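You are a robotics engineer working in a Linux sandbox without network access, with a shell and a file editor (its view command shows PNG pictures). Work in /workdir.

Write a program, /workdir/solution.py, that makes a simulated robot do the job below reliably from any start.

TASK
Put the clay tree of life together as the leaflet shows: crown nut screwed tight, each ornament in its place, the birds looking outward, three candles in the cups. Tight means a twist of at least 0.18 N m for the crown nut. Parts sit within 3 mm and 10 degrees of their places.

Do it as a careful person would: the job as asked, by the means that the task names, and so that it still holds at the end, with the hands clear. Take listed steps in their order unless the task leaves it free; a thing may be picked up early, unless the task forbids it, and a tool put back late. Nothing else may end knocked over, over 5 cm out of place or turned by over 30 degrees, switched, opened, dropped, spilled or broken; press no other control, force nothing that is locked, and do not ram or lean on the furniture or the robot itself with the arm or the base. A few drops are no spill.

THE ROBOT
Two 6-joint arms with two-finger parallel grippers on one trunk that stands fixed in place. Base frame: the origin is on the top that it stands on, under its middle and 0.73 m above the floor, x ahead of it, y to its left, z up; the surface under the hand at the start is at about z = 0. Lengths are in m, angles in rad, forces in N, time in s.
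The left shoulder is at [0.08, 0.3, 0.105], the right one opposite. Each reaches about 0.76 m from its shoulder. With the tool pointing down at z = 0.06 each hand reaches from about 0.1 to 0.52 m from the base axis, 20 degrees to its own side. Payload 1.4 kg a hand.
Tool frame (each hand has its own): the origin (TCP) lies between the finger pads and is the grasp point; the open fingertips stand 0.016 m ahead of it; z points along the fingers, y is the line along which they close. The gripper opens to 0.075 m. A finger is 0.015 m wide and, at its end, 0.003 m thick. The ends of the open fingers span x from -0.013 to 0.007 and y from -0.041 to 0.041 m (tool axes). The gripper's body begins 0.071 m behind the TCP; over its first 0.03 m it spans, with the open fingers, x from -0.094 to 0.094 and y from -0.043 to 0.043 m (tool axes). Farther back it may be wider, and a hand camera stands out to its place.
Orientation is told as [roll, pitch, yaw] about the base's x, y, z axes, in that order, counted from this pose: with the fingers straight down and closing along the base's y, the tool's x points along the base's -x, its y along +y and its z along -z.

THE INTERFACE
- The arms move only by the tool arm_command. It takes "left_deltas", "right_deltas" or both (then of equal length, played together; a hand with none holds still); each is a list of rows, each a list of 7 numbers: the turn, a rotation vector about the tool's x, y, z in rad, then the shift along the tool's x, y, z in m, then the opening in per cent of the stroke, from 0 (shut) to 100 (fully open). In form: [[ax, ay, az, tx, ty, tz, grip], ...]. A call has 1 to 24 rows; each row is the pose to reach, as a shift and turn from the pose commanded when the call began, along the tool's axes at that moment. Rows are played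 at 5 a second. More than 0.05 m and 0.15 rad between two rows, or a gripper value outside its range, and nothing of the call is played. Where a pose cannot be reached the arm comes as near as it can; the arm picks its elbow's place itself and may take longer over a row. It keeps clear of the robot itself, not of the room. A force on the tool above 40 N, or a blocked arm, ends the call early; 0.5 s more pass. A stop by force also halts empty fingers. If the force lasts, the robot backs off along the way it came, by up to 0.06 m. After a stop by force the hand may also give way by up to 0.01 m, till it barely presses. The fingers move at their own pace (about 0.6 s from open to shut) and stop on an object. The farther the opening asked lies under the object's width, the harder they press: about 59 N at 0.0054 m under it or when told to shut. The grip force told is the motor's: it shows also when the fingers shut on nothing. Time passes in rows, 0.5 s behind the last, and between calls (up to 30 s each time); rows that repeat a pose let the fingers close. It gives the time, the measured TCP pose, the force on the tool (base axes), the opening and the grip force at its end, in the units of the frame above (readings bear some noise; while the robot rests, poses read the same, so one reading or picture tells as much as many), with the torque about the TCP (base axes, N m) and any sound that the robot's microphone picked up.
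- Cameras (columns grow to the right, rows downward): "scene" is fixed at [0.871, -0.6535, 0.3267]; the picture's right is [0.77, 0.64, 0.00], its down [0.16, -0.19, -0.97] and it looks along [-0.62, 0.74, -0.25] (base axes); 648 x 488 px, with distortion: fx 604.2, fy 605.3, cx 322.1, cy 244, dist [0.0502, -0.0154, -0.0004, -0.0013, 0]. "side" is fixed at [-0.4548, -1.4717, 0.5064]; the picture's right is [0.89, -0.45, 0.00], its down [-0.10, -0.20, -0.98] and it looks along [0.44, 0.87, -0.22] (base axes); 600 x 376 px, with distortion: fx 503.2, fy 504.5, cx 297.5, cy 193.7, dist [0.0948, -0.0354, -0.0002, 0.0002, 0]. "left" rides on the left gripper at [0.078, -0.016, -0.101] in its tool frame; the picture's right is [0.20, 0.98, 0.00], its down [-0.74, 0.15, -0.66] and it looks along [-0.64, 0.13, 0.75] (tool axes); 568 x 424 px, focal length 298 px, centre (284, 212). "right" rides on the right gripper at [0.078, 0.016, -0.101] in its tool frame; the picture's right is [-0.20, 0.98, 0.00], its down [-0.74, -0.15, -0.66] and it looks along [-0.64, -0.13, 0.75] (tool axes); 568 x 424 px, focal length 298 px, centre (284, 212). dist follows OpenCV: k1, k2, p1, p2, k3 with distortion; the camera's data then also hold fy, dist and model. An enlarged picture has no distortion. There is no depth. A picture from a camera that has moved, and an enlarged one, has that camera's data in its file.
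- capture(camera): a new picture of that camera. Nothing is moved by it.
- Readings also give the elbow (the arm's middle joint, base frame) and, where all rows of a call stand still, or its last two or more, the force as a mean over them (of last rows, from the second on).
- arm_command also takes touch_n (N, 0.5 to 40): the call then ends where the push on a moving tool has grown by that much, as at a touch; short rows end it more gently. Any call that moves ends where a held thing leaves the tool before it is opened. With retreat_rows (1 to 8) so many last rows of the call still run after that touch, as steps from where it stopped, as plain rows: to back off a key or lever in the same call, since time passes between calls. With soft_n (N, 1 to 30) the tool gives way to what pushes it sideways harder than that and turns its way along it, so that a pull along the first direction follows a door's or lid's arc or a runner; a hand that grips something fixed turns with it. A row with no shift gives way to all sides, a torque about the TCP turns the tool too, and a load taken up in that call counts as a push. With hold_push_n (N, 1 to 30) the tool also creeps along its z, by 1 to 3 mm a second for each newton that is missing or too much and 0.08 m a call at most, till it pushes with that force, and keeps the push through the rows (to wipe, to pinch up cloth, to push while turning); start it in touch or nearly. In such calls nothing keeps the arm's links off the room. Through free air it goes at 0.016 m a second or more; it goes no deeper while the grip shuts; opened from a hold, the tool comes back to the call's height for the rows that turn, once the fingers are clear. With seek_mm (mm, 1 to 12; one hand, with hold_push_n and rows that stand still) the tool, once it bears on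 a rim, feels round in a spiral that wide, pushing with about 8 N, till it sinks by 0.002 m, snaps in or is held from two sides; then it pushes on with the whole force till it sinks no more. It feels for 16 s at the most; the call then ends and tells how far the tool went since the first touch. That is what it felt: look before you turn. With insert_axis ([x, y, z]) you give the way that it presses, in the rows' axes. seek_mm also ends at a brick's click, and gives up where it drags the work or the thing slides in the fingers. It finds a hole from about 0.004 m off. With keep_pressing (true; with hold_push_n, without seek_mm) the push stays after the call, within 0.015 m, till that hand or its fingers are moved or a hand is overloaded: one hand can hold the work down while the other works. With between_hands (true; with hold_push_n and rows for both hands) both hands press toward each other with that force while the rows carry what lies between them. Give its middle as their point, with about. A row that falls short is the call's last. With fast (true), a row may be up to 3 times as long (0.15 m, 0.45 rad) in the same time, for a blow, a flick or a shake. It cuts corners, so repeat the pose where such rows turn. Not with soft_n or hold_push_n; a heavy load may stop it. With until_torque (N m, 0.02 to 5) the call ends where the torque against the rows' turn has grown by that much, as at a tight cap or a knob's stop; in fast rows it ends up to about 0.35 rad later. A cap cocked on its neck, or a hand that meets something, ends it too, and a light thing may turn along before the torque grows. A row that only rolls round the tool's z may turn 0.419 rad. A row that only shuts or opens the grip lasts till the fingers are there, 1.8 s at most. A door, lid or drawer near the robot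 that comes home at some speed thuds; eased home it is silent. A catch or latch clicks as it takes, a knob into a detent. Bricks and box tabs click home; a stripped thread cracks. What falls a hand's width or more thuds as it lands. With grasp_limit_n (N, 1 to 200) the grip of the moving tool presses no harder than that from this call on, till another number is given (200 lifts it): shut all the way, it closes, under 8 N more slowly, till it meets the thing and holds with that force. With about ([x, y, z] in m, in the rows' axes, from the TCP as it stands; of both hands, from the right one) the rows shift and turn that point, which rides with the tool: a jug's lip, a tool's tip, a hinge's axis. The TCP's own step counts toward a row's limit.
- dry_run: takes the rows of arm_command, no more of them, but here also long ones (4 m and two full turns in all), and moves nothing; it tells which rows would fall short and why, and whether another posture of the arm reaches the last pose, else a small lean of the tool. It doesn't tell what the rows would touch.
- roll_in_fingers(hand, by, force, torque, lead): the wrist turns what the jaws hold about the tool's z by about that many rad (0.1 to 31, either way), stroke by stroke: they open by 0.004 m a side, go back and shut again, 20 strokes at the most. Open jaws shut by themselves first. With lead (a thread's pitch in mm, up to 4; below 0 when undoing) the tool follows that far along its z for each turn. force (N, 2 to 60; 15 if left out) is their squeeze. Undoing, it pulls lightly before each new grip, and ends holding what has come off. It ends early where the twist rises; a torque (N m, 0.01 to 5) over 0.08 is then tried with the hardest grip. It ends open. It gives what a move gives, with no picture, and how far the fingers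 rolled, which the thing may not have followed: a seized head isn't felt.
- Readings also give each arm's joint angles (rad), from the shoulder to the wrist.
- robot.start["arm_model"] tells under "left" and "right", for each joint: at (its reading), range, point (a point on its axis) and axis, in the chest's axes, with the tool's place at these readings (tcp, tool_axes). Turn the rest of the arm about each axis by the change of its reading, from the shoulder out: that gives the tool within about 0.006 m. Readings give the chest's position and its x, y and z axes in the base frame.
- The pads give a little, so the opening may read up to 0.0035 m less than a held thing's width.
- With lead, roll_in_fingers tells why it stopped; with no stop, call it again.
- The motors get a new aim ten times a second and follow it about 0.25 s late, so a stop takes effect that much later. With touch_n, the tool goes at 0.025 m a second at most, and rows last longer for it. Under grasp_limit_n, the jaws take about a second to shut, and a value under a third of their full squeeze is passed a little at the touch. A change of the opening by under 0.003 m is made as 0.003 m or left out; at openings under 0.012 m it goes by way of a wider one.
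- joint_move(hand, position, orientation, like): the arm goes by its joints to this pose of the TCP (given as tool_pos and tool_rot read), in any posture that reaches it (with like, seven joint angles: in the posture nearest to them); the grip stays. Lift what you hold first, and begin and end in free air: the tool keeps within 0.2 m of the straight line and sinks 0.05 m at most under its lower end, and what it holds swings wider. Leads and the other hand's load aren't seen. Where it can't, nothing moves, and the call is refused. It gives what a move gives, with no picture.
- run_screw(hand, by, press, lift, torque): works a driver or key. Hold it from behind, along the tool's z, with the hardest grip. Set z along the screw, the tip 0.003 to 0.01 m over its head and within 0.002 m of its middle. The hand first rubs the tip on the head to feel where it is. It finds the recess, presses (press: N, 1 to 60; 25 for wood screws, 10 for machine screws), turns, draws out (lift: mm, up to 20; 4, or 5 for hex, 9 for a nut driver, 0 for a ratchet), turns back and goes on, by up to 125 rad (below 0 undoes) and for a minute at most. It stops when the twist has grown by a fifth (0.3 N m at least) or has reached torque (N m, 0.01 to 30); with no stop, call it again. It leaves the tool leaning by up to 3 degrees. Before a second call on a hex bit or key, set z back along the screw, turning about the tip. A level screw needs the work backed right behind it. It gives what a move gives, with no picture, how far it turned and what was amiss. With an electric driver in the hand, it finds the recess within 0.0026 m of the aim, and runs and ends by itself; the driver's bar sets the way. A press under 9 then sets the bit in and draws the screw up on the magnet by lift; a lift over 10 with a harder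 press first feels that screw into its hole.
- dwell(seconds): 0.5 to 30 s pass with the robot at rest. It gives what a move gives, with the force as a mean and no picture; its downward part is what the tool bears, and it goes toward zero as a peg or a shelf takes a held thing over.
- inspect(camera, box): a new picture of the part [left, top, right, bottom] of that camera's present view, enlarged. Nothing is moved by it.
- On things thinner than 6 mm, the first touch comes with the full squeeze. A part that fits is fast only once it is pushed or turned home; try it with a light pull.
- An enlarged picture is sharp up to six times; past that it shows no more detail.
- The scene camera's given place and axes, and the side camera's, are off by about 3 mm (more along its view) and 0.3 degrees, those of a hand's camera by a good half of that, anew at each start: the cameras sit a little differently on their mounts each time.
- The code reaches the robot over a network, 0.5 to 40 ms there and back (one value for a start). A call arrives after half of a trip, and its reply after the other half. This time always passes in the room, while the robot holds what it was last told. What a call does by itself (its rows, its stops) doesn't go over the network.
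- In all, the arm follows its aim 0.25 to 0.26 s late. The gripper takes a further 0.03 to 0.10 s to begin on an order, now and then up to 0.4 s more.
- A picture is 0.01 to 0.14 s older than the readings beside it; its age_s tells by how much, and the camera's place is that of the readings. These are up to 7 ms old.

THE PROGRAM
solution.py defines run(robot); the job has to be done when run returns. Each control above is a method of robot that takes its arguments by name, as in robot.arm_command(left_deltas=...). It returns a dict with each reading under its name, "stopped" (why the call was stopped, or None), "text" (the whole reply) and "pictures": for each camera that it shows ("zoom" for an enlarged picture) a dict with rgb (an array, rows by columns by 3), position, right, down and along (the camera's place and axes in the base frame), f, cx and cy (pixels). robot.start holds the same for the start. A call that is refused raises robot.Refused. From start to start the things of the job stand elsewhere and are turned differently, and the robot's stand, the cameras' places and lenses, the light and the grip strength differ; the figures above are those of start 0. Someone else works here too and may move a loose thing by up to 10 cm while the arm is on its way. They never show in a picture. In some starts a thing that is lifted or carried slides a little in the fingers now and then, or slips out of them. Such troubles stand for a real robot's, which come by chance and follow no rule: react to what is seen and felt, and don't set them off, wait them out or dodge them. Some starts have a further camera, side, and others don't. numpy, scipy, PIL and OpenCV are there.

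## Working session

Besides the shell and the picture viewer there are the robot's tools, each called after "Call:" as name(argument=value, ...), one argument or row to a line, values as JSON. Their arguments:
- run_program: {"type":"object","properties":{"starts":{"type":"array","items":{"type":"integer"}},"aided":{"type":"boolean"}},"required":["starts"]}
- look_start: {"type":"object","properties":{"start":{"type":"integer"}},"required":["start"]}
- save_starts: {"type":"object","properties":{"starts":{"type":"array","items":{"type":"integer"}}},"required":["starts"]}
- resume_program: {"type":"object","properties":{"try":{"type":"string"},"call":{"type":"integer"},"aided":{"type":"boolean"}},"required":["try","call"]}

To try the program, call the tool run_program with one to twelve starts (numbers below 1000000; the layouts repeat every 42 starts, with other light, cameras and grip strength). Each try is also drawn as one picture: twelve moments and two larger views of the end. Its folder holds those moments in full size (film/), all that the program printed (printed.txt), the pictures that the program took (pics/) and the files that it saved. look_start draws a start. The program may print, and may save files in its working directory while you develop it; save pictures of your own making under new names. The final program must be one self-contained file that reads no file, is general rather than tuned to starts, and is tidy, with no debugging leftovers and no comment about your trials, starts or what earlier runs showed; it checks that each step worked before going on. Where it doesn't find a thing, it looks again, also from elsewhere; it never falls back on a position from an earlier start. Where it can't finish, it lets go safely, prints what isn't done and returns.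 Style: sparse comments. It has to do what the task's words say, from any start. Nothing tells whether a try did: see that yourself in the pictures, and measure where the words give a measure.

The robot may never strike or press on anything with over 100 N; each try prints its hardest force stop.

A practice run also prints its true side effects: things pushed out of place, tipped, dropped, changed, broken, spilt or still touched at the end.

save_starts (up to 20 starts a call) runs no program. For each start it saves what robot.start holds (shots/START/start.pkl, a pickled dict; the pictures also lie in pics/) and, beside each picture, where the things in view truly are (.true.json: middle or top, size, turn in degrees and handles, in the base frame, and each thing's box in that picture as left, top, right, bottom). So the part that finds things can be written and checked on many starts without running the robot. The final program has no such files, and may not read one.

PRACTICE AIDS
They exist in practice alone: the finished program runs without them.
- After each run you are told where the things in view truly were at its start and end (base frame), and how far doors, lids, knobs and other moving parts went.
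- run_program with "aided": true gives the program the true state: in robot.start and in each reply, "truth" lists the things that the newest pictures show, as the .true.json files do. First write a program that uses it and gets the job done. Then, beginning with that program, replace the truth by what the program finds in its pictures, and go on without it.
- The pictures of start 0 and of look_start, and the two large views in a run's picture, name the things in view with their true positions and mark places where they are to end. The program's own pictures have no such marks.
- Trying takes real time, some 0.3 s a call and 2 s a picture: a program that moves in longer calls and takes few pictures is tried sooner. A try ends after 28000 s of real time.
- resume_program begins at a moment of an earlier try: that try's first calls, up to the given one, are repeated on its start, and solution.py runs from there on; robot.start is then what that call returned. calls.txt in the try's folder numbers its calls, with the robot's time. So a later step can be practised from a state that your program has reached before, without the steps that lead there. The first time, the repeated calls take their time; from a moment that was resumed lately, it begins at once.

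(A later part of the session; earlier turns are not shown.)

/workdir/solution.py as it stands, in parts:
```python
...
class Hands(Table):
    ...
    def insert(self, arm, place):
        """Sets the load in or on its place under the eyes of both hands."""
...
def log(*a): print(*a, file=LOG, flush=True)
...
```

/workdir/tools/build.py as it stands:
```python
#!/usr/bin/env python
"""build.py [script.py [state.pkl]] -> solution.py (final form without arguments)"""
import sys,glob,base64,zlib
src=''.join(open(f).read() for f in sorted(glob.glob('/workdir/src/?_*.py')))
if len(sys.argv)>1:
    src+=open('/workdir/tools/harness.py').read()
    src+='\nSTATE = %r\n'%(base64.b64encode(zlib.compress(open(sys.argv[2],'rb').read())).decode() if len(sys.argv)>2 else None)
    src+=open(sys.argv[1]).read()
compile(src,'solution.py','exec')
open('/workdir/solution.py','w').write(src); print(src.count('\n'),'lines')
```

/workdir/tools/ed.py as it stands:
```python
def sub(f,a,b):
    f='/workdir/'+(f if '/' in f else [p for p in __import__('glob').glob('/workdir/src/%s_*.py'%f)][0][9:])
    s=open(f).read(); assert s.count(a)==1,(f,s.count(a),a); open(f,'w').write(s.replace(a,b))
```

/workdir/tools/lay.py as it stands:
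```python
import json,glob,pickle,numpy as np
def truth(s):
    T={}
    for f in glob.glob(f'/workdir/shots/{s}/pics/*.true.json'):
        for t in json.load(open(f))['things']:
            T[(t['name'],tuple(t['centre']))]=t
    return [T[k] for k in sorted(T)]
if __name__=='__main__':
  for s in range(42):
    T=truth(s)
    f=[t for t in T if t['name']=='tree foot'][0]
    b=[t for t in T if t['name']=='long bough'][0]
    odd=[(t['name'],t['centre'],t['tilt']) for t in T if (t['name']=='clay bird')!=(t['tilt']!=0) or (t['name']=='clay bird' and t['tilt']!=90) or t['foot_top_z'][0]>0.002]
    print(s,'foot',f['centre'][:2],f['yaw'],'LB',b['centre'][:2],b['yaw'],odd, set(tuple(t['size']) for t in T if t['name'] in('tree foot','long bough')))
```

```bash
cd /workdir && cat src/h_hands.py
```

```text
# ---------------------------------------------------------------- taking, placing and turning

PITCH = 0.001
STEP = 5 * DEG


class Place:
    """Where a part is to sit, on the table or in its host's frame, and how deep it goes in or on.
    Above is the place on the trunk that comes next."""

    def __init__(self, name, kind, seat, on=None, depth=0.0):
        self.name, self.kind, self.seat, self.on, self.depth = name, kind, seat, on, depth
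        self.rise = max(depth + 0.012, 0.025)
        self.part, self.above = None, None

    @property
    def pose(self):
        return self.seat if self.on is None else (self.on.part or self.on).pose @ self.seat

    @property
    def askew(self):
        return 0.0 if self.kind.round else wrap(heading(self.part.pose) - heading(self.pose))

    def ways(self):
        """The poses in which the part may be brought, and what each costs. A bird can be turned once it sits."""
        if self.on is None or len(self.kind.copies) > 1:
            return self.pose @ self.kind.copies, 0.0
        yaws = np.radians(np.arange(-180, 180, 15))
        return self.pose @ pose(spin(2, yaws)), 0.6 * (yaws != 0) + 0.1 * np.abs(yaws)


class Hands(Table):
    """The single acts of the job. Each checks its outcome and raises Trouble if that is amiss."""
    failures = 0

    def costs(self, arm, kind, poses, rise, things, **choice):
        return stations(arm, kind, poses, rise, things + self.neighbour(arm, [self.other(arm).home]), **choice)

    def rise_for(self, thing):
        """How far a thing has to be lifted to come free."""
        rises = np.array([0.025, 0.04, 0.06, 0.085, 0.115])
        return rises[np.argmax(distances(self.standing(thing), thing.balls + rises[:, None, None] * EZ, 0.0) > 0.006)]

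    def bear(self, arm, goal, height, pace=0.3, tolerance=None, **options):
        """Moves the load straight to this height over a pose; returns by how much it stays above that."""
        T = shifted(arm.load.kind.like(goal, arm.load.pose), height * EZ) @ inv(arm.held)
        self.follow_up(arm, arm.line(T, pace, arm.held[:3, 3], **options))
        if tolerance:
            self.follow_up(arm, arm.settle(T, tolerance, arm.held[:3, 3]))
        return arm.load.pose[2, 3] - goal[2, 3] - height

    def locate(self, views, thing, reaches):
        """Corrects the pose of a thing that is at rest; returns how far it was off."""
        fit, before = self.fit(views, thing, information([0.03, 0.03, 0.1], [0.008, 0.008, 0.0025]), reaches), thing.centre
        if fit.score < 0.4:
            if thing.host is None:
                self.forget(thing)
            raise Trouble(f"the {thing.kind.name} is not where it was")
        self.move(thing, fit.pose)
        return norm(thing.centre - before)

    def let_go(self, arm, opening):
        arm.load = None
        arm.jaws(opening)
        arm.line(arm.tool @ pose(None, -BACK * EZ))

    @contextmanager
    def hand_at(self, arm, thing, grasp, width):
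        """Brings the open fingers round a thing and yields the tool's pose; unless they take it, they then back off."""
        planned, back = thing.pose, pose(None, -BACK * EZ)

        def goal():
            return thing.kind.like(thing.pose, planned) @ grasp

        if not self.visit(arm, arm.solve(goal() @ back)[0], width + SLACK):
            raise NoWay(f"no free way to the {thing.kind.name}")
        first = self.look(arm, thing.points, 0.015)
        if self.locate([first], thing, WIDE) > 0.012:
            raise Trouble(f"the {thing.kind.name} has moved")
        self.follow_up(arm, arm.settle(goal() @ back, 0.003))
        try:
            self.follow_up(arm, arm.line(goal()))
            first.slack = 0.0005
            self.locate([first, self.look(arm, thing.points, 0.008)], thing, NARROW)
            self.follow_up(arm, arm.settle(goal(), 0.0015))
            yield goal()
        finally:
            if not arm.load:
                self.let_go(arm, width + SLACK)

    @staticmethod
    def pinch(arm, width, squeeze):
        arm.jaws(0, squeeze)
        if not max(width - 0.006, 0.001) < arm.opening < width + 0.004:
            raise Trouble("the fingers did not close as they should")

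    def take(self, arm, thing, grasp, width):
        rise = self.rise_for(thing)
        with self.hand_at(arm, thing, grasp, width) as goal:
            self.pinch(arm, width, thing.kind.squeeze)
            arm.load, arm.held = thing, inv(goal) @ thing.pose
            arm.held[[0, 2], 3] = (inv(arm.tool) @ thing.pose)[[0, 2], 3]
        self.follow_up(arm, True)
        self.bear(arm, thing.pose, rise, 0.5)
        self.look_at_load(arm)

    def fit_load(self, arm, views, reaches):
        """Finds how the load sits in the fingers; returns how far its lower end was off."""
        thing, tool = arm.load, arm.tool
        belief = information([0.05, 0.12, 0.05], [0.003, 0.002, 0.003], tool[:3, :3], thing.centre - tool[:3, 3])
        fit, before = self.fit(views, thing, belief, reaches), thing.pose[:3, 3]
        if fit.score < 0.35:
            raise Trouble(f"the {thing.kind.name} does not show in the fingers")
        self.move(thing, fit.pose)
        arm.held = inv(tool) @ thing.pose
        return norm(thing.pose[:3, 3] - before)

    def look_at_load(self, arm):
        self.fit_load(arm, [self.look(arm, arm.load.points, 0.01)], WIDE[1:])

    def holding_costs(self, arm, poses, rise):
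        return self.costs(arm, arm.load.kind, poses, rise, self.obstacles(arm.load),
                          grasps=inv(arm.held)[None], widths=np.array([arm.opening]))[0]

    def bring(self, arm, place):
        """Carries the load to over a place; returns its pose there in the place's frame."""
        ways, extra = place.ways()
        cost = self.holding_costs(arm, ways, place.rise) + extra
        if np.isinf(cost.min()):
            raise NoWay(f"the {place.kind.name} is not held so that it can be put down there")
        way = ways[np.argmin(cost)]
        self.travel(arm, arm.solve(shifted(way, place.rise * EZ) @ inv(arm.held))[0])
        return inv(place.pose) @ way

    def set_down(self, arm, place):
        thing = arm.load
        goal = place.pose @ self.bring(arm, place)
        with suppress(Trouble):
            self.look_at_load(arm)
        self.bear(arm, goal, 0.007, tolerance=0.002)
        self.bear(arm, goal, -0.003, 0.2, free=False, rest=2)
        self.move(thing, thing.kind.like(goal, thing.pose))
        self.let_go(arm, arm.opening + SLACK)
        self.locate([self.look(arm, thing.points, 0.02)], thing, WIDE)
        self.move(thing, thing.kind.settled(thing.pose))

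    # ------------------------------------------------------------ on the tree

    def post(self, arm, point, postures, without):
        """Sends the other arm to where it sees a point from the side; returns the arms that watch."""
        eye, own = self.other(arm), point - (arm.forward(postures[0]) @ arm.lens)[:3, 3]
        for far, steep in ((0.45, (8, 40)), (0.65, (5, 70))):
            Q, rays = self.viewpoints(eye, point, 0.17, far, [without], steep, postures, 6000)
            if len(Q):
                across = np.abs(np.cross(unit(rays * [1, 1, 0]), unit(own * [1, 1, 0]))[:, 2])
                cost = 3 * np.linalg.norm((eye.forward(Q) @ eye.lens)[:, :3, 3] - point, axis=1) - 2 * rays[:, 2]
                cost += 0.3 * np.linalg.norm((Q - eye.q) * JOINT_EFFORT, axis=1) - 4 * np.minimum(across, 0.9)
                if any(self.visit(eye, q, may_clear=False) for q in Q[np.argsort(cost)[:3]]):
                    return [arm, eye]
        self.park(eye)
        return [arm]

    def follow_host(self, views, host):
        """Takes note if the tree has shifted or the host has turned on the trunk."""
        fit = self.fit(views, host, information([0.002, 0.002, 0.06], [0.004, 0.004, 0.001]), WIDE)
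        change = gap(host.pose, host.kind.like(fit.pose, host.pose))
        if fit.score > 0.4 and norm(change[3:5]) + host.kind.radius * abs(change[2]) > 0.0025:
            self.move(self.foot, shifted(self.foot.pose, change[3:] * [1, 1, 0]))
            self.move(host, swivelled(host.pose, change[2]))

    def anchored(self, views, host):
        """Those views that show the host, each with its camera shifted so that the host shows where it is known."""
        found = []
        for view in map(copy.copy, views):
            view.slack = 5e-5
            fit = self.fit([view], host, information([0.005, 0.005, 0.01], 0.002), NARROW)
            view.pose = host.pose @ inv(host.kind.like(fit.pose, host.pose)) @ view.pose
            found += [view] * (fit.score > 0.3)
        return found

    def sight(self, arms, place, thing, whole):
        """Pictures of a part at its place: close up, or with all of its host, which is then followed."""
        host, mouth = place.on.part, apply(place.pose, place.depth * EZ)
        near = thing.points[np.linalg.norm((thing.points - mouth)[:, :2], axis=1) < 0.07]
        points = np.vstack([thing.points, host.points] if whole else [near, mouth + 0.02 * (CORNERS - EZ / 2)])
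        views = [self.look(arm, points, 0.01) for arm in arms]
        if whole:
            for view in views:
                view.slack = 0.001
            self.follow_host(views, host)
        return views

    def watch(self, arms, place, whole=False):
        """Measures the first arm's load against its place's host; returns how far it was off."""
        views = self.anchored(self.sight(arms, place, arms[0].load, whole), place.on.part)
        if not views:
            raise Trouble(f"the {place.on.name} is not where it was")
        return self.fit_load(arms[0], views, WIDE[1:] if whole else NARROW)

    def insert(self, arm, place):
        """Sets the load in or on its place under the eyes of both hands."""
        thing, way = arm.load, self.bring(arm, place)
        seated = arm.solve(place.pose @ way @ inv(arm.held))[0]
        arms = self.post(arm, apply(place.pose, (place.depth + 0.002) * EZ), [arm.q, (arm.q + seated) / 2, seated], thing)
        self.watch(arms, place, True)
        for attempt in range(4):
            aside = pose(None, np.r_[self.rng.normal(size=2), 0] * 0.0006 * (attempt > 1)) @ way
            for _ in range(4):
                self.bear(arm, place.pose @ aside, place.depth + 0.0035)
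                if self.watch(arms, place) < 0.0015:
                    break
            self.bear(arm, place.pose @ aside, place.depth + 0.002, tolerance=0.0008)
            if self.descend(arms, place, aside):
                break
            self.bear(arm, thing.pose, place.pose[2, 3] + place.depth + 0.005 - thing.pose[2, 3])
        else:
            raise Trouble(f"the {place.name} does not go in")
        self.let_go(arm, arm.opening + SLACK)
        thing.host, place.part = place.on.part, thing
        self.move(thing, place.pose if len(thing.kind.copies) > 1 else place.pose @ way)
        self.verify(arms, place)

    def descend(self, arms, place, way):
        """Goes down by stages, so that a part that meets a rim presses but lightly; tells whether it got home."""
        for sunk in (0.005, 0.017, 0.1):
            height = max(place.depth - sunk, -0.001)
            allowed = 0.003 if height >= 0 else 0.006
            short = self.bear(arms[0], place.pose @ way, height, 0.25 if sunk < 0.1 else 0.4, free=False)
            if sunk == 0.005 or short > allowed:
                self.watch(arms, place)
                if arms[0].load.pose[2, 3] - place.pose[2, 3] - height > allowed:
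                    return False
            if height < 0:
                return True

    def sits(self, views, place):
        """Whether the pictures show the part on its seat; its turn is taken from them."""
        thing, kind = place.part, place.kind
        self.move(thing, pose(spin(2, heading(thing.pose)), place.pose[:3, 3]))
        views = self.anchored(views, place.on.part) or views
        fit = self.fit(views, thing, information([0.06, 0.06, 0.15], [0.0015, 0.0015, 0.004]), NARROW)
        good = fit.score > 0.4 and norm(apply(fit.pose, kind.centre) - thing.centre) < 0.003 and fit.pose[2, 2] > np.cos(8 * DEG)
        if good:
            self.move(thing, pose(spin(2, heading(fit.pose)), place.pose[:3, 3]))
        return good, fit

    def verify(self, arms, place):
        if not self.sits(self.sight(arms, place, place.part, True), place)[0]:
            raise Trouble(f"the {place.name} is not seen on its seat")

    def best_stroke(self, thing, starts, turns):
        """The arm, grasp, width and turn by which a seated part can be turned farthest toward one of the turns.
        The hand may begin at any of the starts, which are counted in steps round the part."""
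        kind, best = thing.kind, (-np.inf,)
        yaws, things = pose(spin(2, STEP * np.arange(72))), self.obstacles(thing) + [t for t in self.things if t.host is thing]
        for arm, wanted in itertools.product(self.arms, turns):
            cost = self.costs(arm, kind, thing.pose @ yaws, 0.0, things) + self.whim(len(kind.grasps))[:, None]
            steps = int(np.sign(wanted)) * np.arange(min(np.ceil(abs(wanted) / STEP), 33) + 1, dtype=int)
            worst = np.maximum.accumulate(cost[:, (np.array(starts)[:, None] + steps) % 72], 2)
            done = np.minimum(np.abs(steps) * STEP, abs(wanted))
            merit = np.where(steps != 0, 2 * (done - abs(wanted)) + (done == abs(wanted)) - worst - kind.awkward[:, None, None], -np.inf)
            g, start, k = np.unravel_index(np.argmax(merit), merit.shape)
            best = max(best, (merit.max(), arm, yaws[starts[start]] @ kind.grasps[g], kind.widths[g], np.sign(wanted) * done[k]),
                       key=lambda b: b[0])
        if len(best) == 1:
            raise NoWay(f"the {kind.name} cannot be turned")
        return best[1:]

    def whim(self, count):
        """Chance costs that lead to other choices after a failure."""
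        return self.rng.uniform(0, 0.25 * min(self.failures, 6), count)

    def swivel(self, arm, start, axis, a, pace=1.0, **options):
        """Turns the hand to an angle from its start, about the upright axis through a point."""
        self.follow_up(arm, arm.line(swivelled(start, a, axis), pace, apply(inv(start), axis), **options))

    def face(self, place):
        """Turns a seated part about its axis toward the heading that it should have."""
        thing, wanted = place.part, -place.askew
        other_way = [wanted - 2 * np.pi * np.sign(wanted)] * bool(abs(wanted) > 1)
        arm, grasp, width, by = self.best_stroke(thing, [0], [wanted] + other_way)
        with self.hand_at(arm, thing, grasp, width) as start:
            by -= wrap(wanted + place.askew)
            self.pinch(arm, width, 15)
            self.swivel(arm, start, thing.pose[:3, 3], by, 0.7, free=False, rest=2)
            self.move(thing, swivelled(thing.pose, gap(start, arm.tool)[2]))
        self.verify([arm], place)

    def thread_left(self, arms, place, under):
        """Measures how far the nut stands above the part under it."""
        nut, home = place.part, under.pose[2, 3] + under.kind.shape[0].points[:, 2].max()
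        views = self.anchored(self.sight(arms, under, nut, False), under.part)
        fit = self.fit(views, nut, information(0.03, [0.001, 0.001, 0.003]), NARROW)
        if fit.score < 0.35:
            raise Trouble("the nut is not seen on its thread")
        left = np.clip(fit.pose[2, 3] - home, 0, 0.007)
        place.seat = shifted(place.seat, (home + left - place.pose[2, 3]) * EZ)
        self.move(nut, place.pose)
        return left

    def tighten(self, place, under, marker):
        """Runs the nut down with a grip so light that it slips once the nut is home, then firms it up."""
        nut = place.part
        arm, grasp, width, by = self.best_stroke(nut, range(72), [-33 * STEP])
        with self.hand_at(arm, nut, grasp, width) as start:
            axis, drop = nut.pose[:3, 3], -by / (2 * np.pi) * PITCH
            sweep = arm.solve(np.array([swivelled(start, a, axis) for a in np.linspace(0, by, 9)]))[0]
            arms = self.post(arm, nut.centre - 0.012 * EZ, sweep, nut)
            top = left = self.thread_left(arms, place, under)
            for batch in range(7):
                for k in range(1, int(np.ceil(min(left + 0.6 * PITCH, 2.2 * PITCH) / drop)) + 1):
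                    level = shifted(start, (max(left - k * drop, 0) - top) * EZ)
                    self.pinch(arm, width, 12)
                    self.swivel(arm, shifted(level, -0.0007 * EZ), axis, by, free=False)
                    arm.jaws(width + SLACK)
                    self.swivel(arm, level, axis, 0)
                before, left = left, self.thread_left(arms, place, under)
                if before < 1.6 * PITCH and left < 0.8 * PITCH:
                    return self.firm_up(arms, level, axis, width, by, marker)
                if batch and left > 5.3 * PITCH:
                    nut.host = place.part = None
                    break
        raise Trouble("the nut does not run down")

    def firm_up(self, arms, start, axis, width, by, marker):
        """Turns the nut by small steps till the tree, as seen by a part of it, turns along on the table. That takes
        some 0.3 N m, and spares the thread."""
        def seen():
            return self.fit([self.look(arms[-1], marker.points, 0.03)], marker, information([0.01, 0.01, 0.1], 0.003), WIDE)

        arm, first, twist = arms[0], seen(), 0.0
        for _ in range(3):
            self.pinch(arm, width, 40)
            for a in np.arange(-6 * DEG, by, -6 * DEG):
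                self.swivel(arm, shifted(start, -0.001 * EZ), axis, a, 0.5, free=False)
                now, twist = seen(), max(twist, arm.reply[arm.hand + "_wrist_torque"][2])
                clear = min(first.score, now.score) > 0.35
                turned = -gap(first.pose, now.pose)[2] * clear
                if twist > (0.5 if clear else 0.33) or turned > (2.5 if twist > 0.25 else 9) * DEG:
                    if clear:
                        self.move(self.foot, levelled(now.pose @ inv(first.pose) @ self.foot.pose, marker.kind.centre))
                    return
            arm.jaws(width + SLACK)
            self.swivel(arm, start, axis, 0)
        raise Trouble("the nut does not get tight")
```

```bash
cd /workdir && cat src/i_job.py
```

```text
# ---------------------------------------------------------------- the job

Leg = namedtuple("Leg", "cost arm thing grasp width end")


def leaflet_steps(kinds):
    """The leaflet's steps (mm). The foot's -y is its front and its -x the left."""
    def step(name, kind, host, at, depth, yaw=0.0):
        steps.append(Place(name, kinds[kind], pose(spin(2, yaw), np.array(at) * MM), host, depth * MM))
        return steps[-1]

    steps = []
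    base = step("foot", "foot", None, (0, 0, 0), 0)
    sides = (("left", -1), ("right", 1))
    for kind, row, y in (("pomegranate", "front", -41), ("cactus", "back", 41)):
        for side, s in sides:
            step(f"{row} {side} {kind}", kind, base, (36 * s, y, 21.6), 15.3)
    long = step("long bough", "long bough", base, (0, 0, 50.5), 98.5)
    for kind, (side, s) in zip(("pink flower", "orange flower"), sides):
        step(kind, kind, long, (90 * s, 0, 18.5), 15.3)
    long.above = step("bead", "bead", base, (0, 0, 76.3), 72.7)
    short = step("short bough", "short bough", base, (0, 0, 112.2), 36.8)
    short.above = step("crown nut", "crown nut", base, (0, 0, 144), 5)
    for kind, (side, s) in zip(("teal bird", "yellow bird"), sides):
        step(kind, kind, short, (52 * s, 0, 26.5), 15, np.pi * (s < 0))
    step("top candle", "candle", short.above, (0, 0, 18), 16)
    for side, s in sides:
        step(f"{side} candle", "candle", long, (135 * s, 0, 38), 16)
    return steps


class Job(Hands):
    """Chooses the acts, and takes stock after a trouble."""

    def __init__(self, robot):
        super().__init__(robot)
        self.steps = leaflet_steps(self.kinds)
        self.named = {place.name: place for place in self.steps}
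        self.kit = [place.kind for place in self.steps]
        self.surveyed = self.stand_chosen = self.tight = self.reviewed = False
        self.turns = Counter()

    def loose(self):
        return [t for t in self.things if t.host is None and t is not self.foot]

    def ghosts(self, before=None):
        """The parts that are still to come, up to a place."""
        return [Thing(p.kind, p.pose) for p in itertools.takewhile(lambda p: p is not before, self.steps) if not p.part]

    def free_spots(self, thing, count):
        """Random poses on the table, away from everything and from the tree to come, and how unwelcome each is."""
        kind, rng = thing.kind, self.rng
        rests = rng.choice(np.flatnonzero(np.isfinite(kind.laid)), 20 * count)
        at = rng.uniform([0.13, -0.5, 0], [0.48, 0.5, 0], (len(rests), 3))
        spots = pose(spin(2, rng.uniform(0, 2 * np.pi, len(rests))), at) @ np.array(kind.rests)[rests]
        ghosts = [g for g in self.ghosts() if thing is not self.foot]
        X = apply(spots, kind.balls[::3])
        free = (distances(self.standing(thing) + ghosts, X, 0.0) > 0.032) & (self.unseen.kind.beyond(X).max(1) < -0.02)
        return spots[free][:count], kind.laid[rests][free][:count]

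    def route(self, thing, place, direct, batches):
        """The first leg of the cheapest way to a place: straight there, or to a spot from where it goes on better."""
        kind, things = thing.kind, self.obstacles(thing)
        ways, extra = place.ways()
        later = things + self.ghosts(place)
        taking = np.array([self.costs(arm, kind, thing.pose @ kind.copies, self.rise_for(thing), things) for arm in self.arms])
        take = taking.min(2) + kind.awkward + self.whim(taking.shape[:2])
        put = np.array([(self.costs(arm, kind, ways, place.rise, later) + extra).min(1) for arm in self.arms])
        totals, ends = [take + put + (0 if direct else np.inf)], [place]
        for _ in range(batches * bool(np.isfinite(take.min()))):
            spots, laid = self.free_spots(thing, 40)
            poses = (spots[:, None] @ kind.copies).reshape(-1, 4, 4)
            there = np.array([self.costs(arm, kind, poses, 0.025, later, wanted=np.isfinite(np.minimum(a, b)))
                              for arm, a, b in zip(self.arms, take, put)]).reshape(*take.shape, len(spots), len(kind.copies)).min(3)
            onward = (there + (put + kind.awkward)[..., None]).min((0, 1))
            onward = np.minimum(onward, 9 + 2 * there.min(1).clip(0, 2).sum(0))
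            totals += list(np.moveaxis(take[..., None] + there + onward + laid + 1.0, 2, 0))
            ends += [Place("free spot", kind, spot) for spot in spots]
            if np.min(totals) < 6.5:
                break
        k, a, g = np.unravel_index(np.argmin(totals), np.shape(totals))
        return Leg(totals[k][a, g], self.arms[a], thing, kind.copies[np.argmin(taking[a, g])] @ kind.grasps[g], kind.widths[g], ends[k])

    def carry(self, leg):
        self.take(leg.arm, leg.thing, leg.grasp, leg.width)
        if leg.end.on is None:
            return self.set_down(leg.arm, leg.end)
        for tries_left in (2, 1, 0):
            try:
                return self.insert(leg.arm, leg.end)
            except Trouble as trouble:
                if not (leg.arm.load and tries_left) or isinstance(trouble, NoWay):
                    raise
            self.withdraw(leg.arm)
            self.find_foot()
            self.look_at_load(leg.arm)

    def shut_in(self, thing, ghost):
        """Whether a part to come would touch a loose thing or keep the hands from it."""
        def access(things):
            return min(self.costs(arm, thing.kind, thing.pose @ thing.kind.copies, 0.025, things).min() for arm in self.arms)

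        if norm(thing.centre - ghost.centre) > thing.kind.radius + ghost.kind.radius + 0.1:
            return False
        if distances([ghost], thing.balls[None], 0.0)[0] < 0.006 + 0.12 * ghost.kind.radius:
            return True
        rest = self.fixed() + [t for t in self.things if t.host or t is self.foot and t.kind is not ghost.kind]
        cost = access(rest + [ghost])
        return cost > 2.5 and cost > access(rest) + 1

    def move_aside(self, things):
        """Moves the first of the things that can be moved; tells whether there was one."""
        for thing in things:
            leg = self.route(thing, next(p for p in self.steps[::-1] if p.kind is thing.kind), False, 3)
            if np.isfinite(leg.cost):
                self.carry(leg)
                return True
        return False

    def fill(self, place):
        """Makes one move toward filling a place."""
        if not any(t.kind is place.kind for t in self.things if t.host is None):
            self.seek(0.45)
        parts, ghost = [t for t in self.things if t.kind is place.kind and t.host is None], Thing(place.kind, place.pose)
        others = [t for t in self.loose() if t not in parts]
        if not parts:
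            raise Trouble(f"no {place.kind.name} is to be found")
        if self.move_aside(t for t in others if self.shut_in(t, ghost)):
            return
        if any(distances([ghost], t.balls[None], 0.0)[0] < 0.002 for t in others):
            raise NoWay("a thing that cannot be moved is in the way")
        for batches, enough in ((0, 4.5), (4, np.inf)):
            leg = min((self.route(t, place, True, batches) for t in parts), key=lambda leg: leg.cost)
            if leg.cost < enough:
                return self.carry(leg)
        near = {t: min(distances([u], t.balls[None], 0.06)[0] for u in parts + [ghost]) for t in self.loose()}
        if not self.move_aside(t for t in sorted(near, key=lambda t: near[t] + self.whim(1)[0] / 20) if near[t] < 0.04 and t in others):
            raise NoWay(f"the {place.kind.name} cannot be reached")

    def choose_stand(self):
        """Where the foot is to stand: facing the robot, handy for both arms, with little to be cleared away."""
        grid = np.mgrid[0.18:0.42:0.012, -0.18:0.181:0.012, -120:-59:15].reshape(3, -1).T
        facing = pose(spin(2, -np.pi / 2))
        stands = np.concatenate([[self.foot.kind.like(self.foot.pose, facing)], pose(spin(2, grid[:, 2] * DEG), grid * [1, 1, 0])])
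        x, y, moved = stands[:, 0, 3], stands[:, 1, 3], np.arange(len(stands)) > 0
        cost = ((x - 0.29) / 0.11) ** 4 + (y / 0.13) ** 2 + ((heading(stands) + np.pi / 2) / 0.7) ** 2 + moved + self.whim(len(x))
        base, boughs = apply(stands, np.zeros((1, 3)) + 0.01 * EZ), apply(stands, np.outer(np.linspace(-0.14, 0.14, 9), EX) + 0.075 * EZ)
        rim = base + np.c_[disc(0, 0, 0.074, 24), np.zeros(24)]
        cost += 50 * moved * (distances(self.fixed(), rim, 0.0) < 0.012) + 50 * (distances(self.fixed(), boughs, 0.025) < 0.015)
        cost += 40 * (0.04 - distances([t for t in self.fixed() if "rack" not in t.kind.name], boughs, 0.11)).clip(0.0)
        for thing in self.loose():
            upright = thing.kind.laid[0] > 0 and thing.pose[2, 2] > 0.9
            local = apply(inv(stands), thing.balls[::4])
            under = ((np.abs(local[..., 0]) < 0.18) & (np.abs(local[..., 1]) < 0.045)).any(1)
            late = self.kit.index(thing.kind) > self.steps.index(self.named["long bough"])
            cost += (0.8 + 1.2 * upright) * (moved & (np.linalg.norm(local[..., :2], axis=-1).min(1) < 0.095) | under & late)
        self.steps[0].seat, self.stand_chosen = stands[np.argmin(cost)], True

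    def stand_foot(self, place):
        if not self.stand_chosen:
            self.choose_stand()
        off = gap(self.foot.kind.like(self.foot.pose, place.pose), place.pose)
        if norm(off[3:]) > 0.015 or abs(off[2]) > 0.15:
            return self.fill(place)
        self.move(self.foot, levelled(self.foot.kind.like(self.foot.pose, place.pose), self.foot.kind.centre / 4))
        if norm(self.foot.pose[:3, 3] - self.arms[0].sightings[-1][3][:3, 3]) > 0.04:
            self.learn_both(3)
        place.part = self.foot

    def screw(self, place):
        self.tighten(place, self.named["short bough"], self.named["long bough"].part)
        self.tight = True

    def straighten(self, place):
        self.turns[place] += 1
        self.face(place)

    def check(self, place):
        """Looks at a placed part from up to three sides. One that is not on its seat counts as loose or lost."""
        thing, tried = place.part, []
        for arm in sorted(self.arms * 2, key=lambda arm: self.rng.random())[:3]:
            self.park(self.other(arm))
            Q, rays = self.viewpoints(arm, thing.centre, 0.18, 0.45, [thing], (10, 55))
            cost = 0.3 * np.linalg.norm((Q - arm.q) * JOINT_EFFORT, axis=1) + sum(3 * rays @ ray for ray, _ in tried)
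            if len(Q) and self.visit(arm, Q[np.argmin(cost)]):
                good, fit = self.sits(self.sight([arm], place, thing, True), place)
                if good:
                    return
                tried.append((rays[np.argmin(cost)], fit))
        if tried:
            best = max((fit for _, fit in tried), key=lambda fit: fit.score)
            thing.host = None
            self.move(thing, best.pose)
            if best.score < 0.55:
                self.forget(thing)
            for p in self.steps:
                if p.part and p.part.carried_by(thing):
                    p.part = None

    def review(self, _):
        """Looks the finished tree over with both hands, and more closely at what stays in doubt."""
        doubtful, middle = self.steps[1:], self.foot.centre + 0.03 * EZ
        for arm in self.arms:
            self.park(self.other(arm))
            Q, rays = self.viewpoints(arm, middle, 0.3, 0.45, self.things, (25, 55))
            cost = 0.3 * np.linalg.norm((Q - arm.q) * JOINT_EFFORT, axis=1) + 2 * np.abs(rays @ self.foot.pose[:3, 0])
            if len(Q) and self.visit(arm, Q[np.argmin(cost)]):
                view = self.look(arm, np.vstack([p.part.points for p in self.steps]), 0.01)
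                doubtful = [p for p in doubtful if not self.sits([view], p)[0]]
        for place in doubtful:
            if place.part:
                self.check(place)
        self.reviewed = self.next_task()[0] == self.review

    # ------------------------------------------------------------ after a trouble

    def withdraw(self, arm):
        """Takes an arm home, with its load if it has one, and sets its command anew."""
        if arm.load and distances(self.standing(arm.load), arm.load.balls[None], 0.0)[0] < 0.004:
            self.bear(arm, arm.load.pose, self.rise_for(arm.load))
        self.travel(arm, arm.home)
        arm.jump(arm.home)
        self.follow_up(arm, True)

    def lay_aside(self, arm):
        spots, laid = self.free_spots(arm.load, 300)
        poses = (spots[:, None] @ arm.load.kind.copies).reshape(-1, 4, 4)
        cost = self.holding_costs(arm, poses, 0.025).reshape(len(spots), -1).min(1) + laid
        self.set_down(arm, Place("free spot", arm.load.kind, spots[np.argmin(cost)]))

    def seek(self, spread):
        self.shades = self.ghosts() if self.steps[0].part else []
        try:
            with self.wary(0.085):
                self.search(self.lost_at, spread)
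        finally:
            self.shades = []
        self.fence_in()

    def recover(self, place):
        """Frees the hands, then finds again the foot, the part last worked on and whatever is lost."""
        with self.wary(0.085):
            for arm in sorted(self.arms, key=lambda arm: arm.load is not None):
                self.withdraw(arm)
        self.find_foot()
        for arm in self.arms:
            if arm.load:
                self.lay_aside(arm)
        if place.on and place.part:
            self.check(place)
        if self.surveyed and self.missing():
            self.seek(0.12)
        self.stand_chosen = False

    # ------------------------------------------------------------ the course of the work

    def begin(self, _):
        for arm in self.arms:
            arm.jump(arm.home)
        self.survey()
        self.surveyed = True

    def next_task(self):
        if not self.surveyed:
            return self.begin, self.steps[0]
        for place in self.steps:
            if not place.part:
                return (self.fill if place.on else self.stand_foot), place
            if place is self.named["crown nut"] and not self.tight:
                return self.screw, place
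            free_to_turn = self.turns[place] < 8 if place.above is None else self.turns[place] < 2 and not place.above.part
            if place.on and free_to_turn and abs(place.askew) > 4.5 * DEG:
                return self.straighten, place
        return self.review, self.steps[0]

    def work(self):
        """Works through the steps, trying other ways after a trouble, till all is done or it has been tried enough."""
        acts, troubles, shaken = Counter(), Counter(), None
        while not self.reviewed and sum(troubles.values()) < 50:
            task, place = (self.recover, shaken) if shaken else self.next_task()
            acts[place] += 1
            if acts[place] > 40 or troubles[place] > 12:
                break
            self.failures = troubles[place]
            try:
                task(place)
                shaken = None
            except (Trouble, self.robot.Refused) as trouble:
                print(f"{place.name}: {trouble}")
                troubles[place] += 1
                shaken = place

    def finish(self):
        """Lets go of what is still held, takes the hands away and tells what is not done."""
        for arm in self.arms:
            with suppress(Trouble, self.robot.Refused):
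                if arm.load:
                    self.lay_aside(arm)
            with suppress(Trouble, self.robot.Refused):
                self.park(arm)
        left = [p.name for p in self.steps if not p.part or p.on and abs(p.askew) > 10 * DEG]
        left += ["tightening the crown nut"] * (not self.tight)
        print("Not done: " + ", ".join(left) if left else "The tree of life is put together.")


def run(robot):
    job = Job(robot)
    try:
        job.work()
    finally:
        job.finish()
```

```bash
cd /workdir && grep -n -B14 -A12 "TROUBLE" tmp/off35/log.txt | cut -c1-220; cat tools/offline.py; cat tools/fake.py
```

```text
474-    descend [call 483 t 677 real 51]
475-    bear 10.0 off [-0.3 -0.4 -0.4] tilt 0.1 F [0, 0, 0] w 7.7
476-       anchored short bough 1 0.85 deg [-0.  -0.   0.2] mm [0. 0. 0.]  c486
477-       anchored short bough 1 0.88 deg [ 0. -0.  0.] mm [-0.1 -0.   0. ]  c486
478-       fit_load teal bird 2 0.87 deg [ 0.1  0.2 -0.1] mm [ 0.   0.  -0.1] d198 c486
479-    bear -1.0 off [ 0.1  0.1 -0.4] tilt 0.1 F [0, 0, 0] w 7.7
480-       follow_host short bough 2 0.92 deg [ 0. -0.  0.] mm [-0.1 -0.  -0. ]  c491
481-       anchored short bough 1 0.83 deg [ 0.1 -0.   0.1] mm [ 0.   0.  -0.1]  c491
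482-       anchored short bough 1 0.89 deg [ 0. -0.  0.] mm [-0.1 -0.   0. ]  c491
483-       sits teal bird 2 0.88 deg [-0.   0.   0.1] mm [ 0. -0. -0.] d200 c491
484-STRAIGHTEN teal bird [call 491 t 682 real 52]
485-    stroke left w 8.6 tilt 76 by -45
486-       locate teal bird 1 0.92 deg [ 0.   0.  -0.1] mm [-0.1 -0.   0. ] d202 c493
487-       locate teal bird 2 0.92 deg [ 0.  -0.   0.2] mm [-0.  0. -0.] d203 c495
488:  !! TROUBLE Trouble the fingers did not close as they should ['work', 'straighten', 'face', 'pinch', 'pinch'] [call 496 t 685 real 53]
489-    pinch 8.6 -> 12.7 0
490-RECOVER teal bird [call 498 t 687 real 53]
491-    find_foot [call 502 t 699 real 53]
492-      disc 0.67 [312.  32.   0.]
493-       spot_foot foot 1 0.51 deg [ 0.1  0.1 10.7] mm [0.7 0.5 0.1] d204 c505
494-       spot_foot foot 1 0.61 deg [ 0.1  0.1 -1.6] mm [ 0.8  0.4 -0.2] d205 c505
495-       spot_foot foot 1 0.56 deg [ -0.1   0.2 -11.1] mm [0.8 0.7 0.3] d206 c505
496-       spot_foot foot 1 0.53 deg [-0.5  0.1 -7. ] mm [ 0.8  1.  -0.1] d207 c505
497-       spot_foot foot 1 0.61 deg [0.2 0.2 9.9] mm [0.9 0.3 0.1] d208 c505
498-       spot_foot foot 1 0.84 deg [ 0.1  0.2 -0.2] mm [ 0.8  0.4 -0.1] d209 c505
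499-       spot_foot foot 1 0.62 deg [  0.1   0.1 -15.3] mm [ 0.7  0.4 -0.1] d210 c505
500-       spot_foot foot 1 0.52 deg [ 0.2  0.2 -2.2] mm [ 0.9  0.3 -0.1] d211 c505
"""offline.py start [seed slip shove]: runs solution.py on the stand-in"""
import sys,os,time,shutil
os.environ['OMP_NUM_THREADS']=os.environ['OPENBLAS_NUM_THREADS']='1'
s=int(sys.argv[1]); d=f'/workdir/tmp/off{s}'; shutil.rmtree(d,ignore_errors=True); os.makedirs(d); os.chdir(d)
exec(compile(open('/workdir/solution.py').read(),'/workdir/solution.py','exec')); exec(compile(open('/workdir/tools/fake.py').read(),'/workdir/tools/fake.py','exec'))
_a=[float(v) for v in sys.argv[2:]]+[0,0,0]
FAKE=Fake(s,make_kinds(),int(_a[0]),slip=_a[1],shove=_a[2]); _t=time.time()
run(FAKE)
print('EVENTS',FAKE.events); print('HITS',len(FAKE.hits),FAKE.hits[:8]); print('start',s,'sim',round(FAKE.t),'calls',FAKE.calls,'pics',FAKE.pics,'real',round(time.time()-_t))

_F=[t for t in FAKE.things if t.kind.name=='foot'][0]; _P=_F.kind.like(_F.pose,pose(spin(2,-np.pi/2)))
_st=leaflet_steps(FAKE.K); _st[0].seat=_P; _bad=[]
for p in _st[1:]:
    if p.name=='crown nut': p.seat[2,3]=.1382
    c=[t for t in FAKE.things if t.kind is p.kind and t.host and norm(t.pose[:3,3]-p.pose[:3,3])<0.003 and t.kind.apart(t.pose,p.pose)<10*DEG]
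    if c: p.part=Thing(p.kind,p.kind.like(c[0].pose,p.pose))
    else: _bad.append(p.name)
print('RESULT',s,'OK' if not _bad and FAKE.tight else 'FAIL',_bad,FAKE.tight)
# kinematic stand-in for the robot, for logic tests. exec after the solution's source.
import pickle,sys
sys.path.insert(0,'/workdir/tools')
from lay import truth as _truth
_RGB={BLUE:(50,65,140),PINK:(200,55,105),GREEN:(45,115,55),RED:(180,45,38),ORANGE:(215,85,30),YELLOW:(200,180,50),TEAL:(50,135,140),PURPLE:(105,45,150),WOOD:(225,200,150),GREY:(215,215,210),DARK:(35,35,35),METAL:(130,125,115)}
_N={'tree foot':'foot','long bough':'long bough','short bough':'short bough','clay pomegranate':'pomegranate','clay cactus':'cactus','clay flower':['pink flower','orange flower'],'clay bird':['teal bird','yellow bird'],'purple candle':'candle','trunk bead':'bead','crown nut':'crown nut'}
def finger0(side,_c={}):
    cuts = [(16, -5.5, 6, 2.2), (-16, -30, 8, 6.5), (-32, -44, 9.5, 12), (-50, -88, 12, 22), (-62, -94, 14, 28)]
    if side not in _c: _c[side]=[Piece(DARK, [(x, side * y, z) for z, x0, x1, thick in pair for x in (x0, x1) for y in (0, thick)]) for pair in zip(cuts, cuts[1:])]
    return _c[side]
def fake_things(K,s):
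    import os
    f=f'/workdir/worlds/{s}.pkl'
    if os.path.exists(f): return [Thing(K[n],T) for n,T in pickle.load(open(f,'rb'))]
    LEAF=pickle.load(open('/workdir/tmp/leaflets.pkl','rb')); LEAF[0]=(np.array([0.54,0,0]),1); LEAF[13]=(np.array([0.54,-0.3,0]),1)
    out=[]; rng=np.random.default_rng(s); cnt={}
    for t in _truth(s):
        n=_N[t['name']]
        if isinstance(n,list): cnt[t['name']]=i=cnt.get(t['name'],s)+1; n=n[i%2]
        k=K[n]; R=spin(2,t['yaw']*DEG)@spin(0,t['tilt']*DEG*(rng.choice([-1,1]) if 'bird' in n else 1))
        out.append(Thing(k,shifted(k.resting(R),[*t['centre'][:2],0])))
    return out+[Thing(K['leaflet'],pose(None,[*LEAF[s][0][:2],0]))]
class Fake:
    class Refused(Exception): pass
    def __init__(f,s,K,seed=0,quiet=False,slip=0.0,shove=0.0):
        f.rng=np.random.default_rng(1000*seed+s); f.K=K; f.things=fake_things(K,s); S=pickle.load(open(f'/workdir/shots/{s}/start.pkl','rb'))
        f.t=0; f.calls=0; f.pics=0; f.arm={}; f.hits=[]; f.events=[]; f.slip=slip; f.shove=shove; f.turned=0; f.squeeze=0; f.tight=False; f.twist=0
        class NR:
            start=S
            def capture(_,camera): return S
        for h in HANDS:
            a=Arm(NR(),h); a.assume(FLAWS+FLAW_SPREAD*f.rng.normal(size=24)*np.r_[[.5]*3,[.8]*3,[.5]*18]); a.cmd=forward(h,a.reading); a.held=None; f.arm[h]=a
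        f.scene=View(S['pictures']['scene'])
        f.start=f.reply(); f.start['pictures']={c:f.capture(c)['pictures'][c] for c in ('left','right','scene')}; f.start['truth']=_truth(s)
    def reply(f,stopped=None):
        r=dict(stopped=stopped,text='',time_s=f.t); f.calls+=1
        for h,a in f.arm.items():
            T=forward(h,a.reading); r[h+'_tool_pos']=T[:3,3].round(4).tolist(); r[h+'_tool_rot']=Rotation.from_matrix(T[:3,:3]@DOWN).as_euler('xyz').round(3).tolist()
            r[h+'_grip_width']=a.opening; r[h+'_ft_force']=r[h+'_mean force']=[0,0,0]; r[h+'_wrist_torque']=[0,0,f.twist]; r[h+'_gripper_force']=0
        return r
    def render(f,camera,box=None):
        f.pics+=1
        a=f.arm.get(camera); v0=a.wide if a else f.scene; told=forward(camera,a.reading)@a.told_lens if a else v0.pose; true=a.tool@a.lens if a else v0.pose
        z=1 if box is None else v0.size[0]/(box[2]-box[0]); c=v0.centre if box is None else (v0.centre-box[:2])*z
        w,h=v0.size; pic=dict(rgb=np.zeros((h//2,w//2,3)),position=told[:3,3],right=told[:3,0],down=told[:3,1],along=told[:3,2],f=v0.f*z/2,cx=c[0]/2,cy=c[1]/2)
        v=View(pic); v.pose=true; rays=v.rays(np.stack(np.meshgrid(np.arange(w//2)+.5,np.arange(h//2)+.5),-1)).astype(np.float32)
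        im=np.zeros((h//2,w//2,3),np.float32)+(170,122,78); near=np.zeros(im.shape[:2],np.float32)
        for sh,T in [([slab(GREY,[(0,2),(3,2),(151.5,259),(148.5,259)],-210.5,210.5)] if t.kind.name=='leaflet' else t.kind.shape,t.pose) for t in f.things]+([(finger0(k),T) for k,(_,T) in zip((1,-1),a.fingers())]+a.fingers()[2:] if a else []):
            for o in outlines(v,sh,T):
                if not o.whole and o.colour!=DARK: continue
                m=np.zeros(near.shape,np.uint8); cv2.fillConvexPoly(m,np.clip((o.polygon-.5)*8,-1e6,1e6).round().astype(np.int32),1,shift=3); i=np.nonzero(m)
                if not len(i[0]): continue
                d=(rays[i]@o.front.astype(np.float32)).min(1); k=(d>near[i])&(d>(rays[i]@o.back.astype(np.float32)).max(1)); i=(i[0][k],i[1][k]); near[i]=d[k]; im[i]=_RGB[o.colour]
        im=cv2.resize(im,(int(w),int(h)),interpolation=cv2.INTER_LINEAR)
        return dict(pic,rgb=im.astype(np.uint8),f=v0.f*z,cx=c[0],cy=c[1],**({} if a else dict(dist=[0]*5,fy=v0.f*z)))
    def capture(f,camera): return dict(pictures={camera:f.render(camera)})
    def inspect(f,camera,box): return dict(pictures={'zoom':f.render(camera,np.array(box,float))})
    def dwell(f,seconds): f.t+=seconds; return f.reply()
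    def carry(f,thing,T):
        D=T@inv(thing.pose)
        for t in f.things:
            if t.carried_by(thing): t.pose=D@t.pose
    def seats(f,thing):
        for t in f.things:
            n=t.kind.name
            if t is thing or t.carried_by(thing): continue
            m=thing.kind.name
            if m in('long bough','bead','short bough','crown nut'):
                if n=='foot': yield t,t.pose@pose(None,[0,0,{'long bough':.0505,'bead':.0763,'short bough':.1122,'crown nut':max(.1382,.144-f.turned/2/np.pi*.001)}[m]])
            elif m=='candle':
                for p in {'long bough':[(.135,0,.038),(-.135,0,.038)],'crown nut':[(0,0,.018)]}.get(n,[]): yield t,t.pose@pose(None,p)
            elif m!='foot':
                for p in {'foot':[(x,y,.0215) for x in(-.036,.036) for y in(-.041,.041)],'long bough':[(.09,0,.0188),(-.09,0,.0188)],'short bough':[(.052,0,.0265),(-.052,0,.0265)]}.get(n,[]): yield t,t.pose@pose(None,p)
    def release(f,a,dropped=False):
        t=a.held[0]; a.held=None; was=t.host; t.host=None
        for host,S in f.seats(t):
            e=t.pose[:3,3]-S[:3,3]
            if norm(e[:2])<0.003 and -0.006<e[2]<(0.1 if t.kind.name in('long bough','bead','short bough') else 0.012) and t.pose[2,2]>0.97:
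                yaw=heading(t.pose)
                if 'bough' in t.kind.name: yaw=heading(S)+np.clip(wrap(2*(yaw-heading(S)))/2,-.15,.15)+(np.pi if abs(wrap(yaw-heading(S)))>1.6 else 0)
                f.carry(t,pose(spin(2,yaw),S[:3,3])); t.host=host; was or f.events.append(('seated',t.kind.name,(e*1e3).round(1).tolist())); return
        low=apply(t.pose,t.kind.points)[:,2].min(); c=t.centre
        if low>0.01: f.events.append(('DROP',t.kind.name,round(low,3))); c=c+f.rng.normal(size=3)*0.02*(t.kind.radius<0.05)
        else: f.events.append(('table',t.kind.name,round(low,4)))
        up=t.pose[2,:3]; k=t.kind
        if k.round and k.shank>0.012 and (low>0.01 or up[2]<0.999): u=unit([up[0]+1e-3,up[1],0])*.98+[0,0,-.1 if up[2]<0 else .1]
        elif 'bird' in k.name: u=EY*np.sign(up[1]+1e-9)
        else: u=EZ if up[2]>0.7 else unit([up[0],up[1],0])
        R=swing(t.pose[:3,:3]@unit(u),EZ)@t.pose[:3,:3]; f.carry(t,shifted(k.resting(R),[c[0],c[1],0]))
    def go(f,a,T,grip=None):
        q,room=inverse(a.hand,T); q=np.clip(q,JOINT_LOW,JOINT_HIGH); lag=FRICTION_LAG; q=q+f.rng.normal(size=6)*6e-4*(np.abs(T-a.cmd).max()>1e-9); a.cmd=T
        a.reading=np.clip(a.reading,q-lag,q+lag); stop=None
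        if a.held:
            t,G=a.held; before=heading(t.pose); f.carry(t,a.tool@G)
            if t.kind.name=='crown nut' and t.host:
                f.turned+=wrap(before-heading(t.pose)); over=f.turned-5.8*2*np.pi
                if over>0:
                    f.turned-=over
                    if f.squeeze>25: P=t.pose; f.carry(t.host,swivelled(t.host.pose,-over)); t.pose=P; f.tight=True; f.twist=0.38
            if f.rng.random()<f.slip and a.tool[2,3]>0.06 and not t.host:
                if f.rng.random()<0.3: f.release(a,True); a.opening=0; stop='the held thing left the tool'
                else: a.held=(t,nudged(G,f.rng.normal(size=6)*[0,.08,0,.002,0,.002],np.zeros(3))); f.events.append(('slid',t.kind.name))
        elif grip and f.rng.random()<f.shove:
            t=min([t for t in f.things if t.kind.colour is not None and t.host is None],key=lambda t:norm(t.centre-a.tool[:3,3]))
            for _ in range(20):
                P=nudged(t.pose,np.r_[0,0,f.rng.normal()*.3,f.rng.uniform(-.07,.07,2),0]); X=apply(P,t.kind.balls)
                if norm(t.centre-a.tool[:3,3])>0.1 and 0.1<P[0,3]<0.5 and distances([u for u in f.things if not u.carried_by(t)],X[None],0.)[0]>0.015: f.carry(t,P); f.events.append(('shoved',t.kind.name)); break
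        if grip is not None:
            w=grip*STROKE/100
            if a.held and w>a.opening+0.001: f.release(a)
            if not a.held and w<a.opening:
                for t in f.things:
                    if t.kind.colour is None: continue
                    X=apply(inv(a.tool)@t.pose,t.kind.field.skin); k=(X[:,2]<0.016)&(X[:,2]>-0.02)&(X[:,0]<0.007)&(X[:,0]>-0.006-(0.016-X[:,2])*0.76)&(np.abs(X[:,1])<a.opening/2+.001)
                    if k.sum()>3 and np.ptp(X[k,1])>w:
                        w=np.ptp(X[k,1])-0.001; off=(X[k,1].max()+X[k,1].min())/2
                        if t.host is None: f.carry(t,shifted(t.pose,-off*a.tool[:3,1]))
                        a.held=(t,inv(a.tool)@t.pose); t.host or f.events.append(('grip',t.kind.name,round(off*1e3,1))); break
            if not a.held or w>a.opening-0.1: a.opening=max(w,a.opening) if (a.held and grip==0 and w==0) else w
        others=[t for t in f.things if not(a.held and t.carried_by(a.held[0]))]
        X,r=a.balls(a.q,a.opening); r=r-np.where(r>0.006,0.005,0)
        for t in others:
            d=distances([t],X[None],r)[0]
            if d<-0.0015: f.hits.append((round(f.t,1),a.hand,t.kind.name,round(d,4)))
        if (X[:,2]-r).min()<-0.002: f.hits.append((round(f.t,1),a.hand,'table',round((X[:,2]-r).min(),4)))
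        return stop
    def arm_command(f,left_deltas=None,right_deltas=None,**kw):
        stop=None; f.squeeze=kw.get('grasp_limit_n',f.squeeze); f.twist=0
        for h,rows in (('left',left_deltas),('right',right_deltas)):
            if rows is None: continue
            a=f.arm[h]; rows=np.array(rows); T0=a.cmd; P=[np.eye(4)]+[pose(turn(r[:3]),r[3:6]) for r in rows]
            if not 1<=len(rows)<=24 or any(norm(gap(A,B)[:3])>(0.45 if kw.get('fast') else 0.15) or norm(gap(A,B)[3:])>(0.15 if kw.get('fast') else 0.05) for A,B in zip(P,P[1:])): raise f.Refused('row too long')
            for D,r in zip(P[1:],rows):
                f.t+=0.2; stop=f.go(a,T0@D,r[6])
                if stop: break
        f.t+=0.5; return f.reply(stop)
    def joint_move(f,hand,position,orientation,like=None):
        f.t+=2.5; f.go(f.arm[hand],pose(Rotation.from_euler('xyz',orientation).as_matrix()@DOWN,position)); return f.reply()
```

```bash
cd /workdir && python - <<'E'
import sys; sys.path.insert(0,'tools')
from ed import sub
sub('h', "< arm.opening < width + 0.004", "< arm.opening < width + 0.006")
E
python tools/build.py tmp/empty.py
sed -i "s#open('/workdir/solution.py').read(),'/workdir/solution.py'#open(SRC).read(),SRC#; s#^s=int(sys.argv\[1\]);#SRC=os.environ.get('SRC','/workdir/solution.py'); s=int(sys.argv[1]);#" tools/offline.py
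cat > tools/batch.sh <<'E'
#!/bin/bash
# batch.sh tag "starts" [seed slip shove]
cd /workdir; tag=$1; cp solution.py tmp/sol_$tag.py; sed -i 's/DRAW = True/DRAW = False/' tmp/sol_$tag.py; mkdir -p tmp/b_$tag
for s in $2; do SRC=/workdir/tmp/sol_$tag.py timeout 900 nice python tools/offline.py $s $3 $4 $5 > tmp/b_$tag/$s.txt 2>&1; cp tmp/off$s/log.txt tmp/b_$tag/$s.log; done
touch tmp/b_$tag/done
E
chmod +x tools/batch.sh; nohup tools/batch.sh a "$(seq 0 41)" >/dev/null 2>&1 &
```

```text
2385 lines
```

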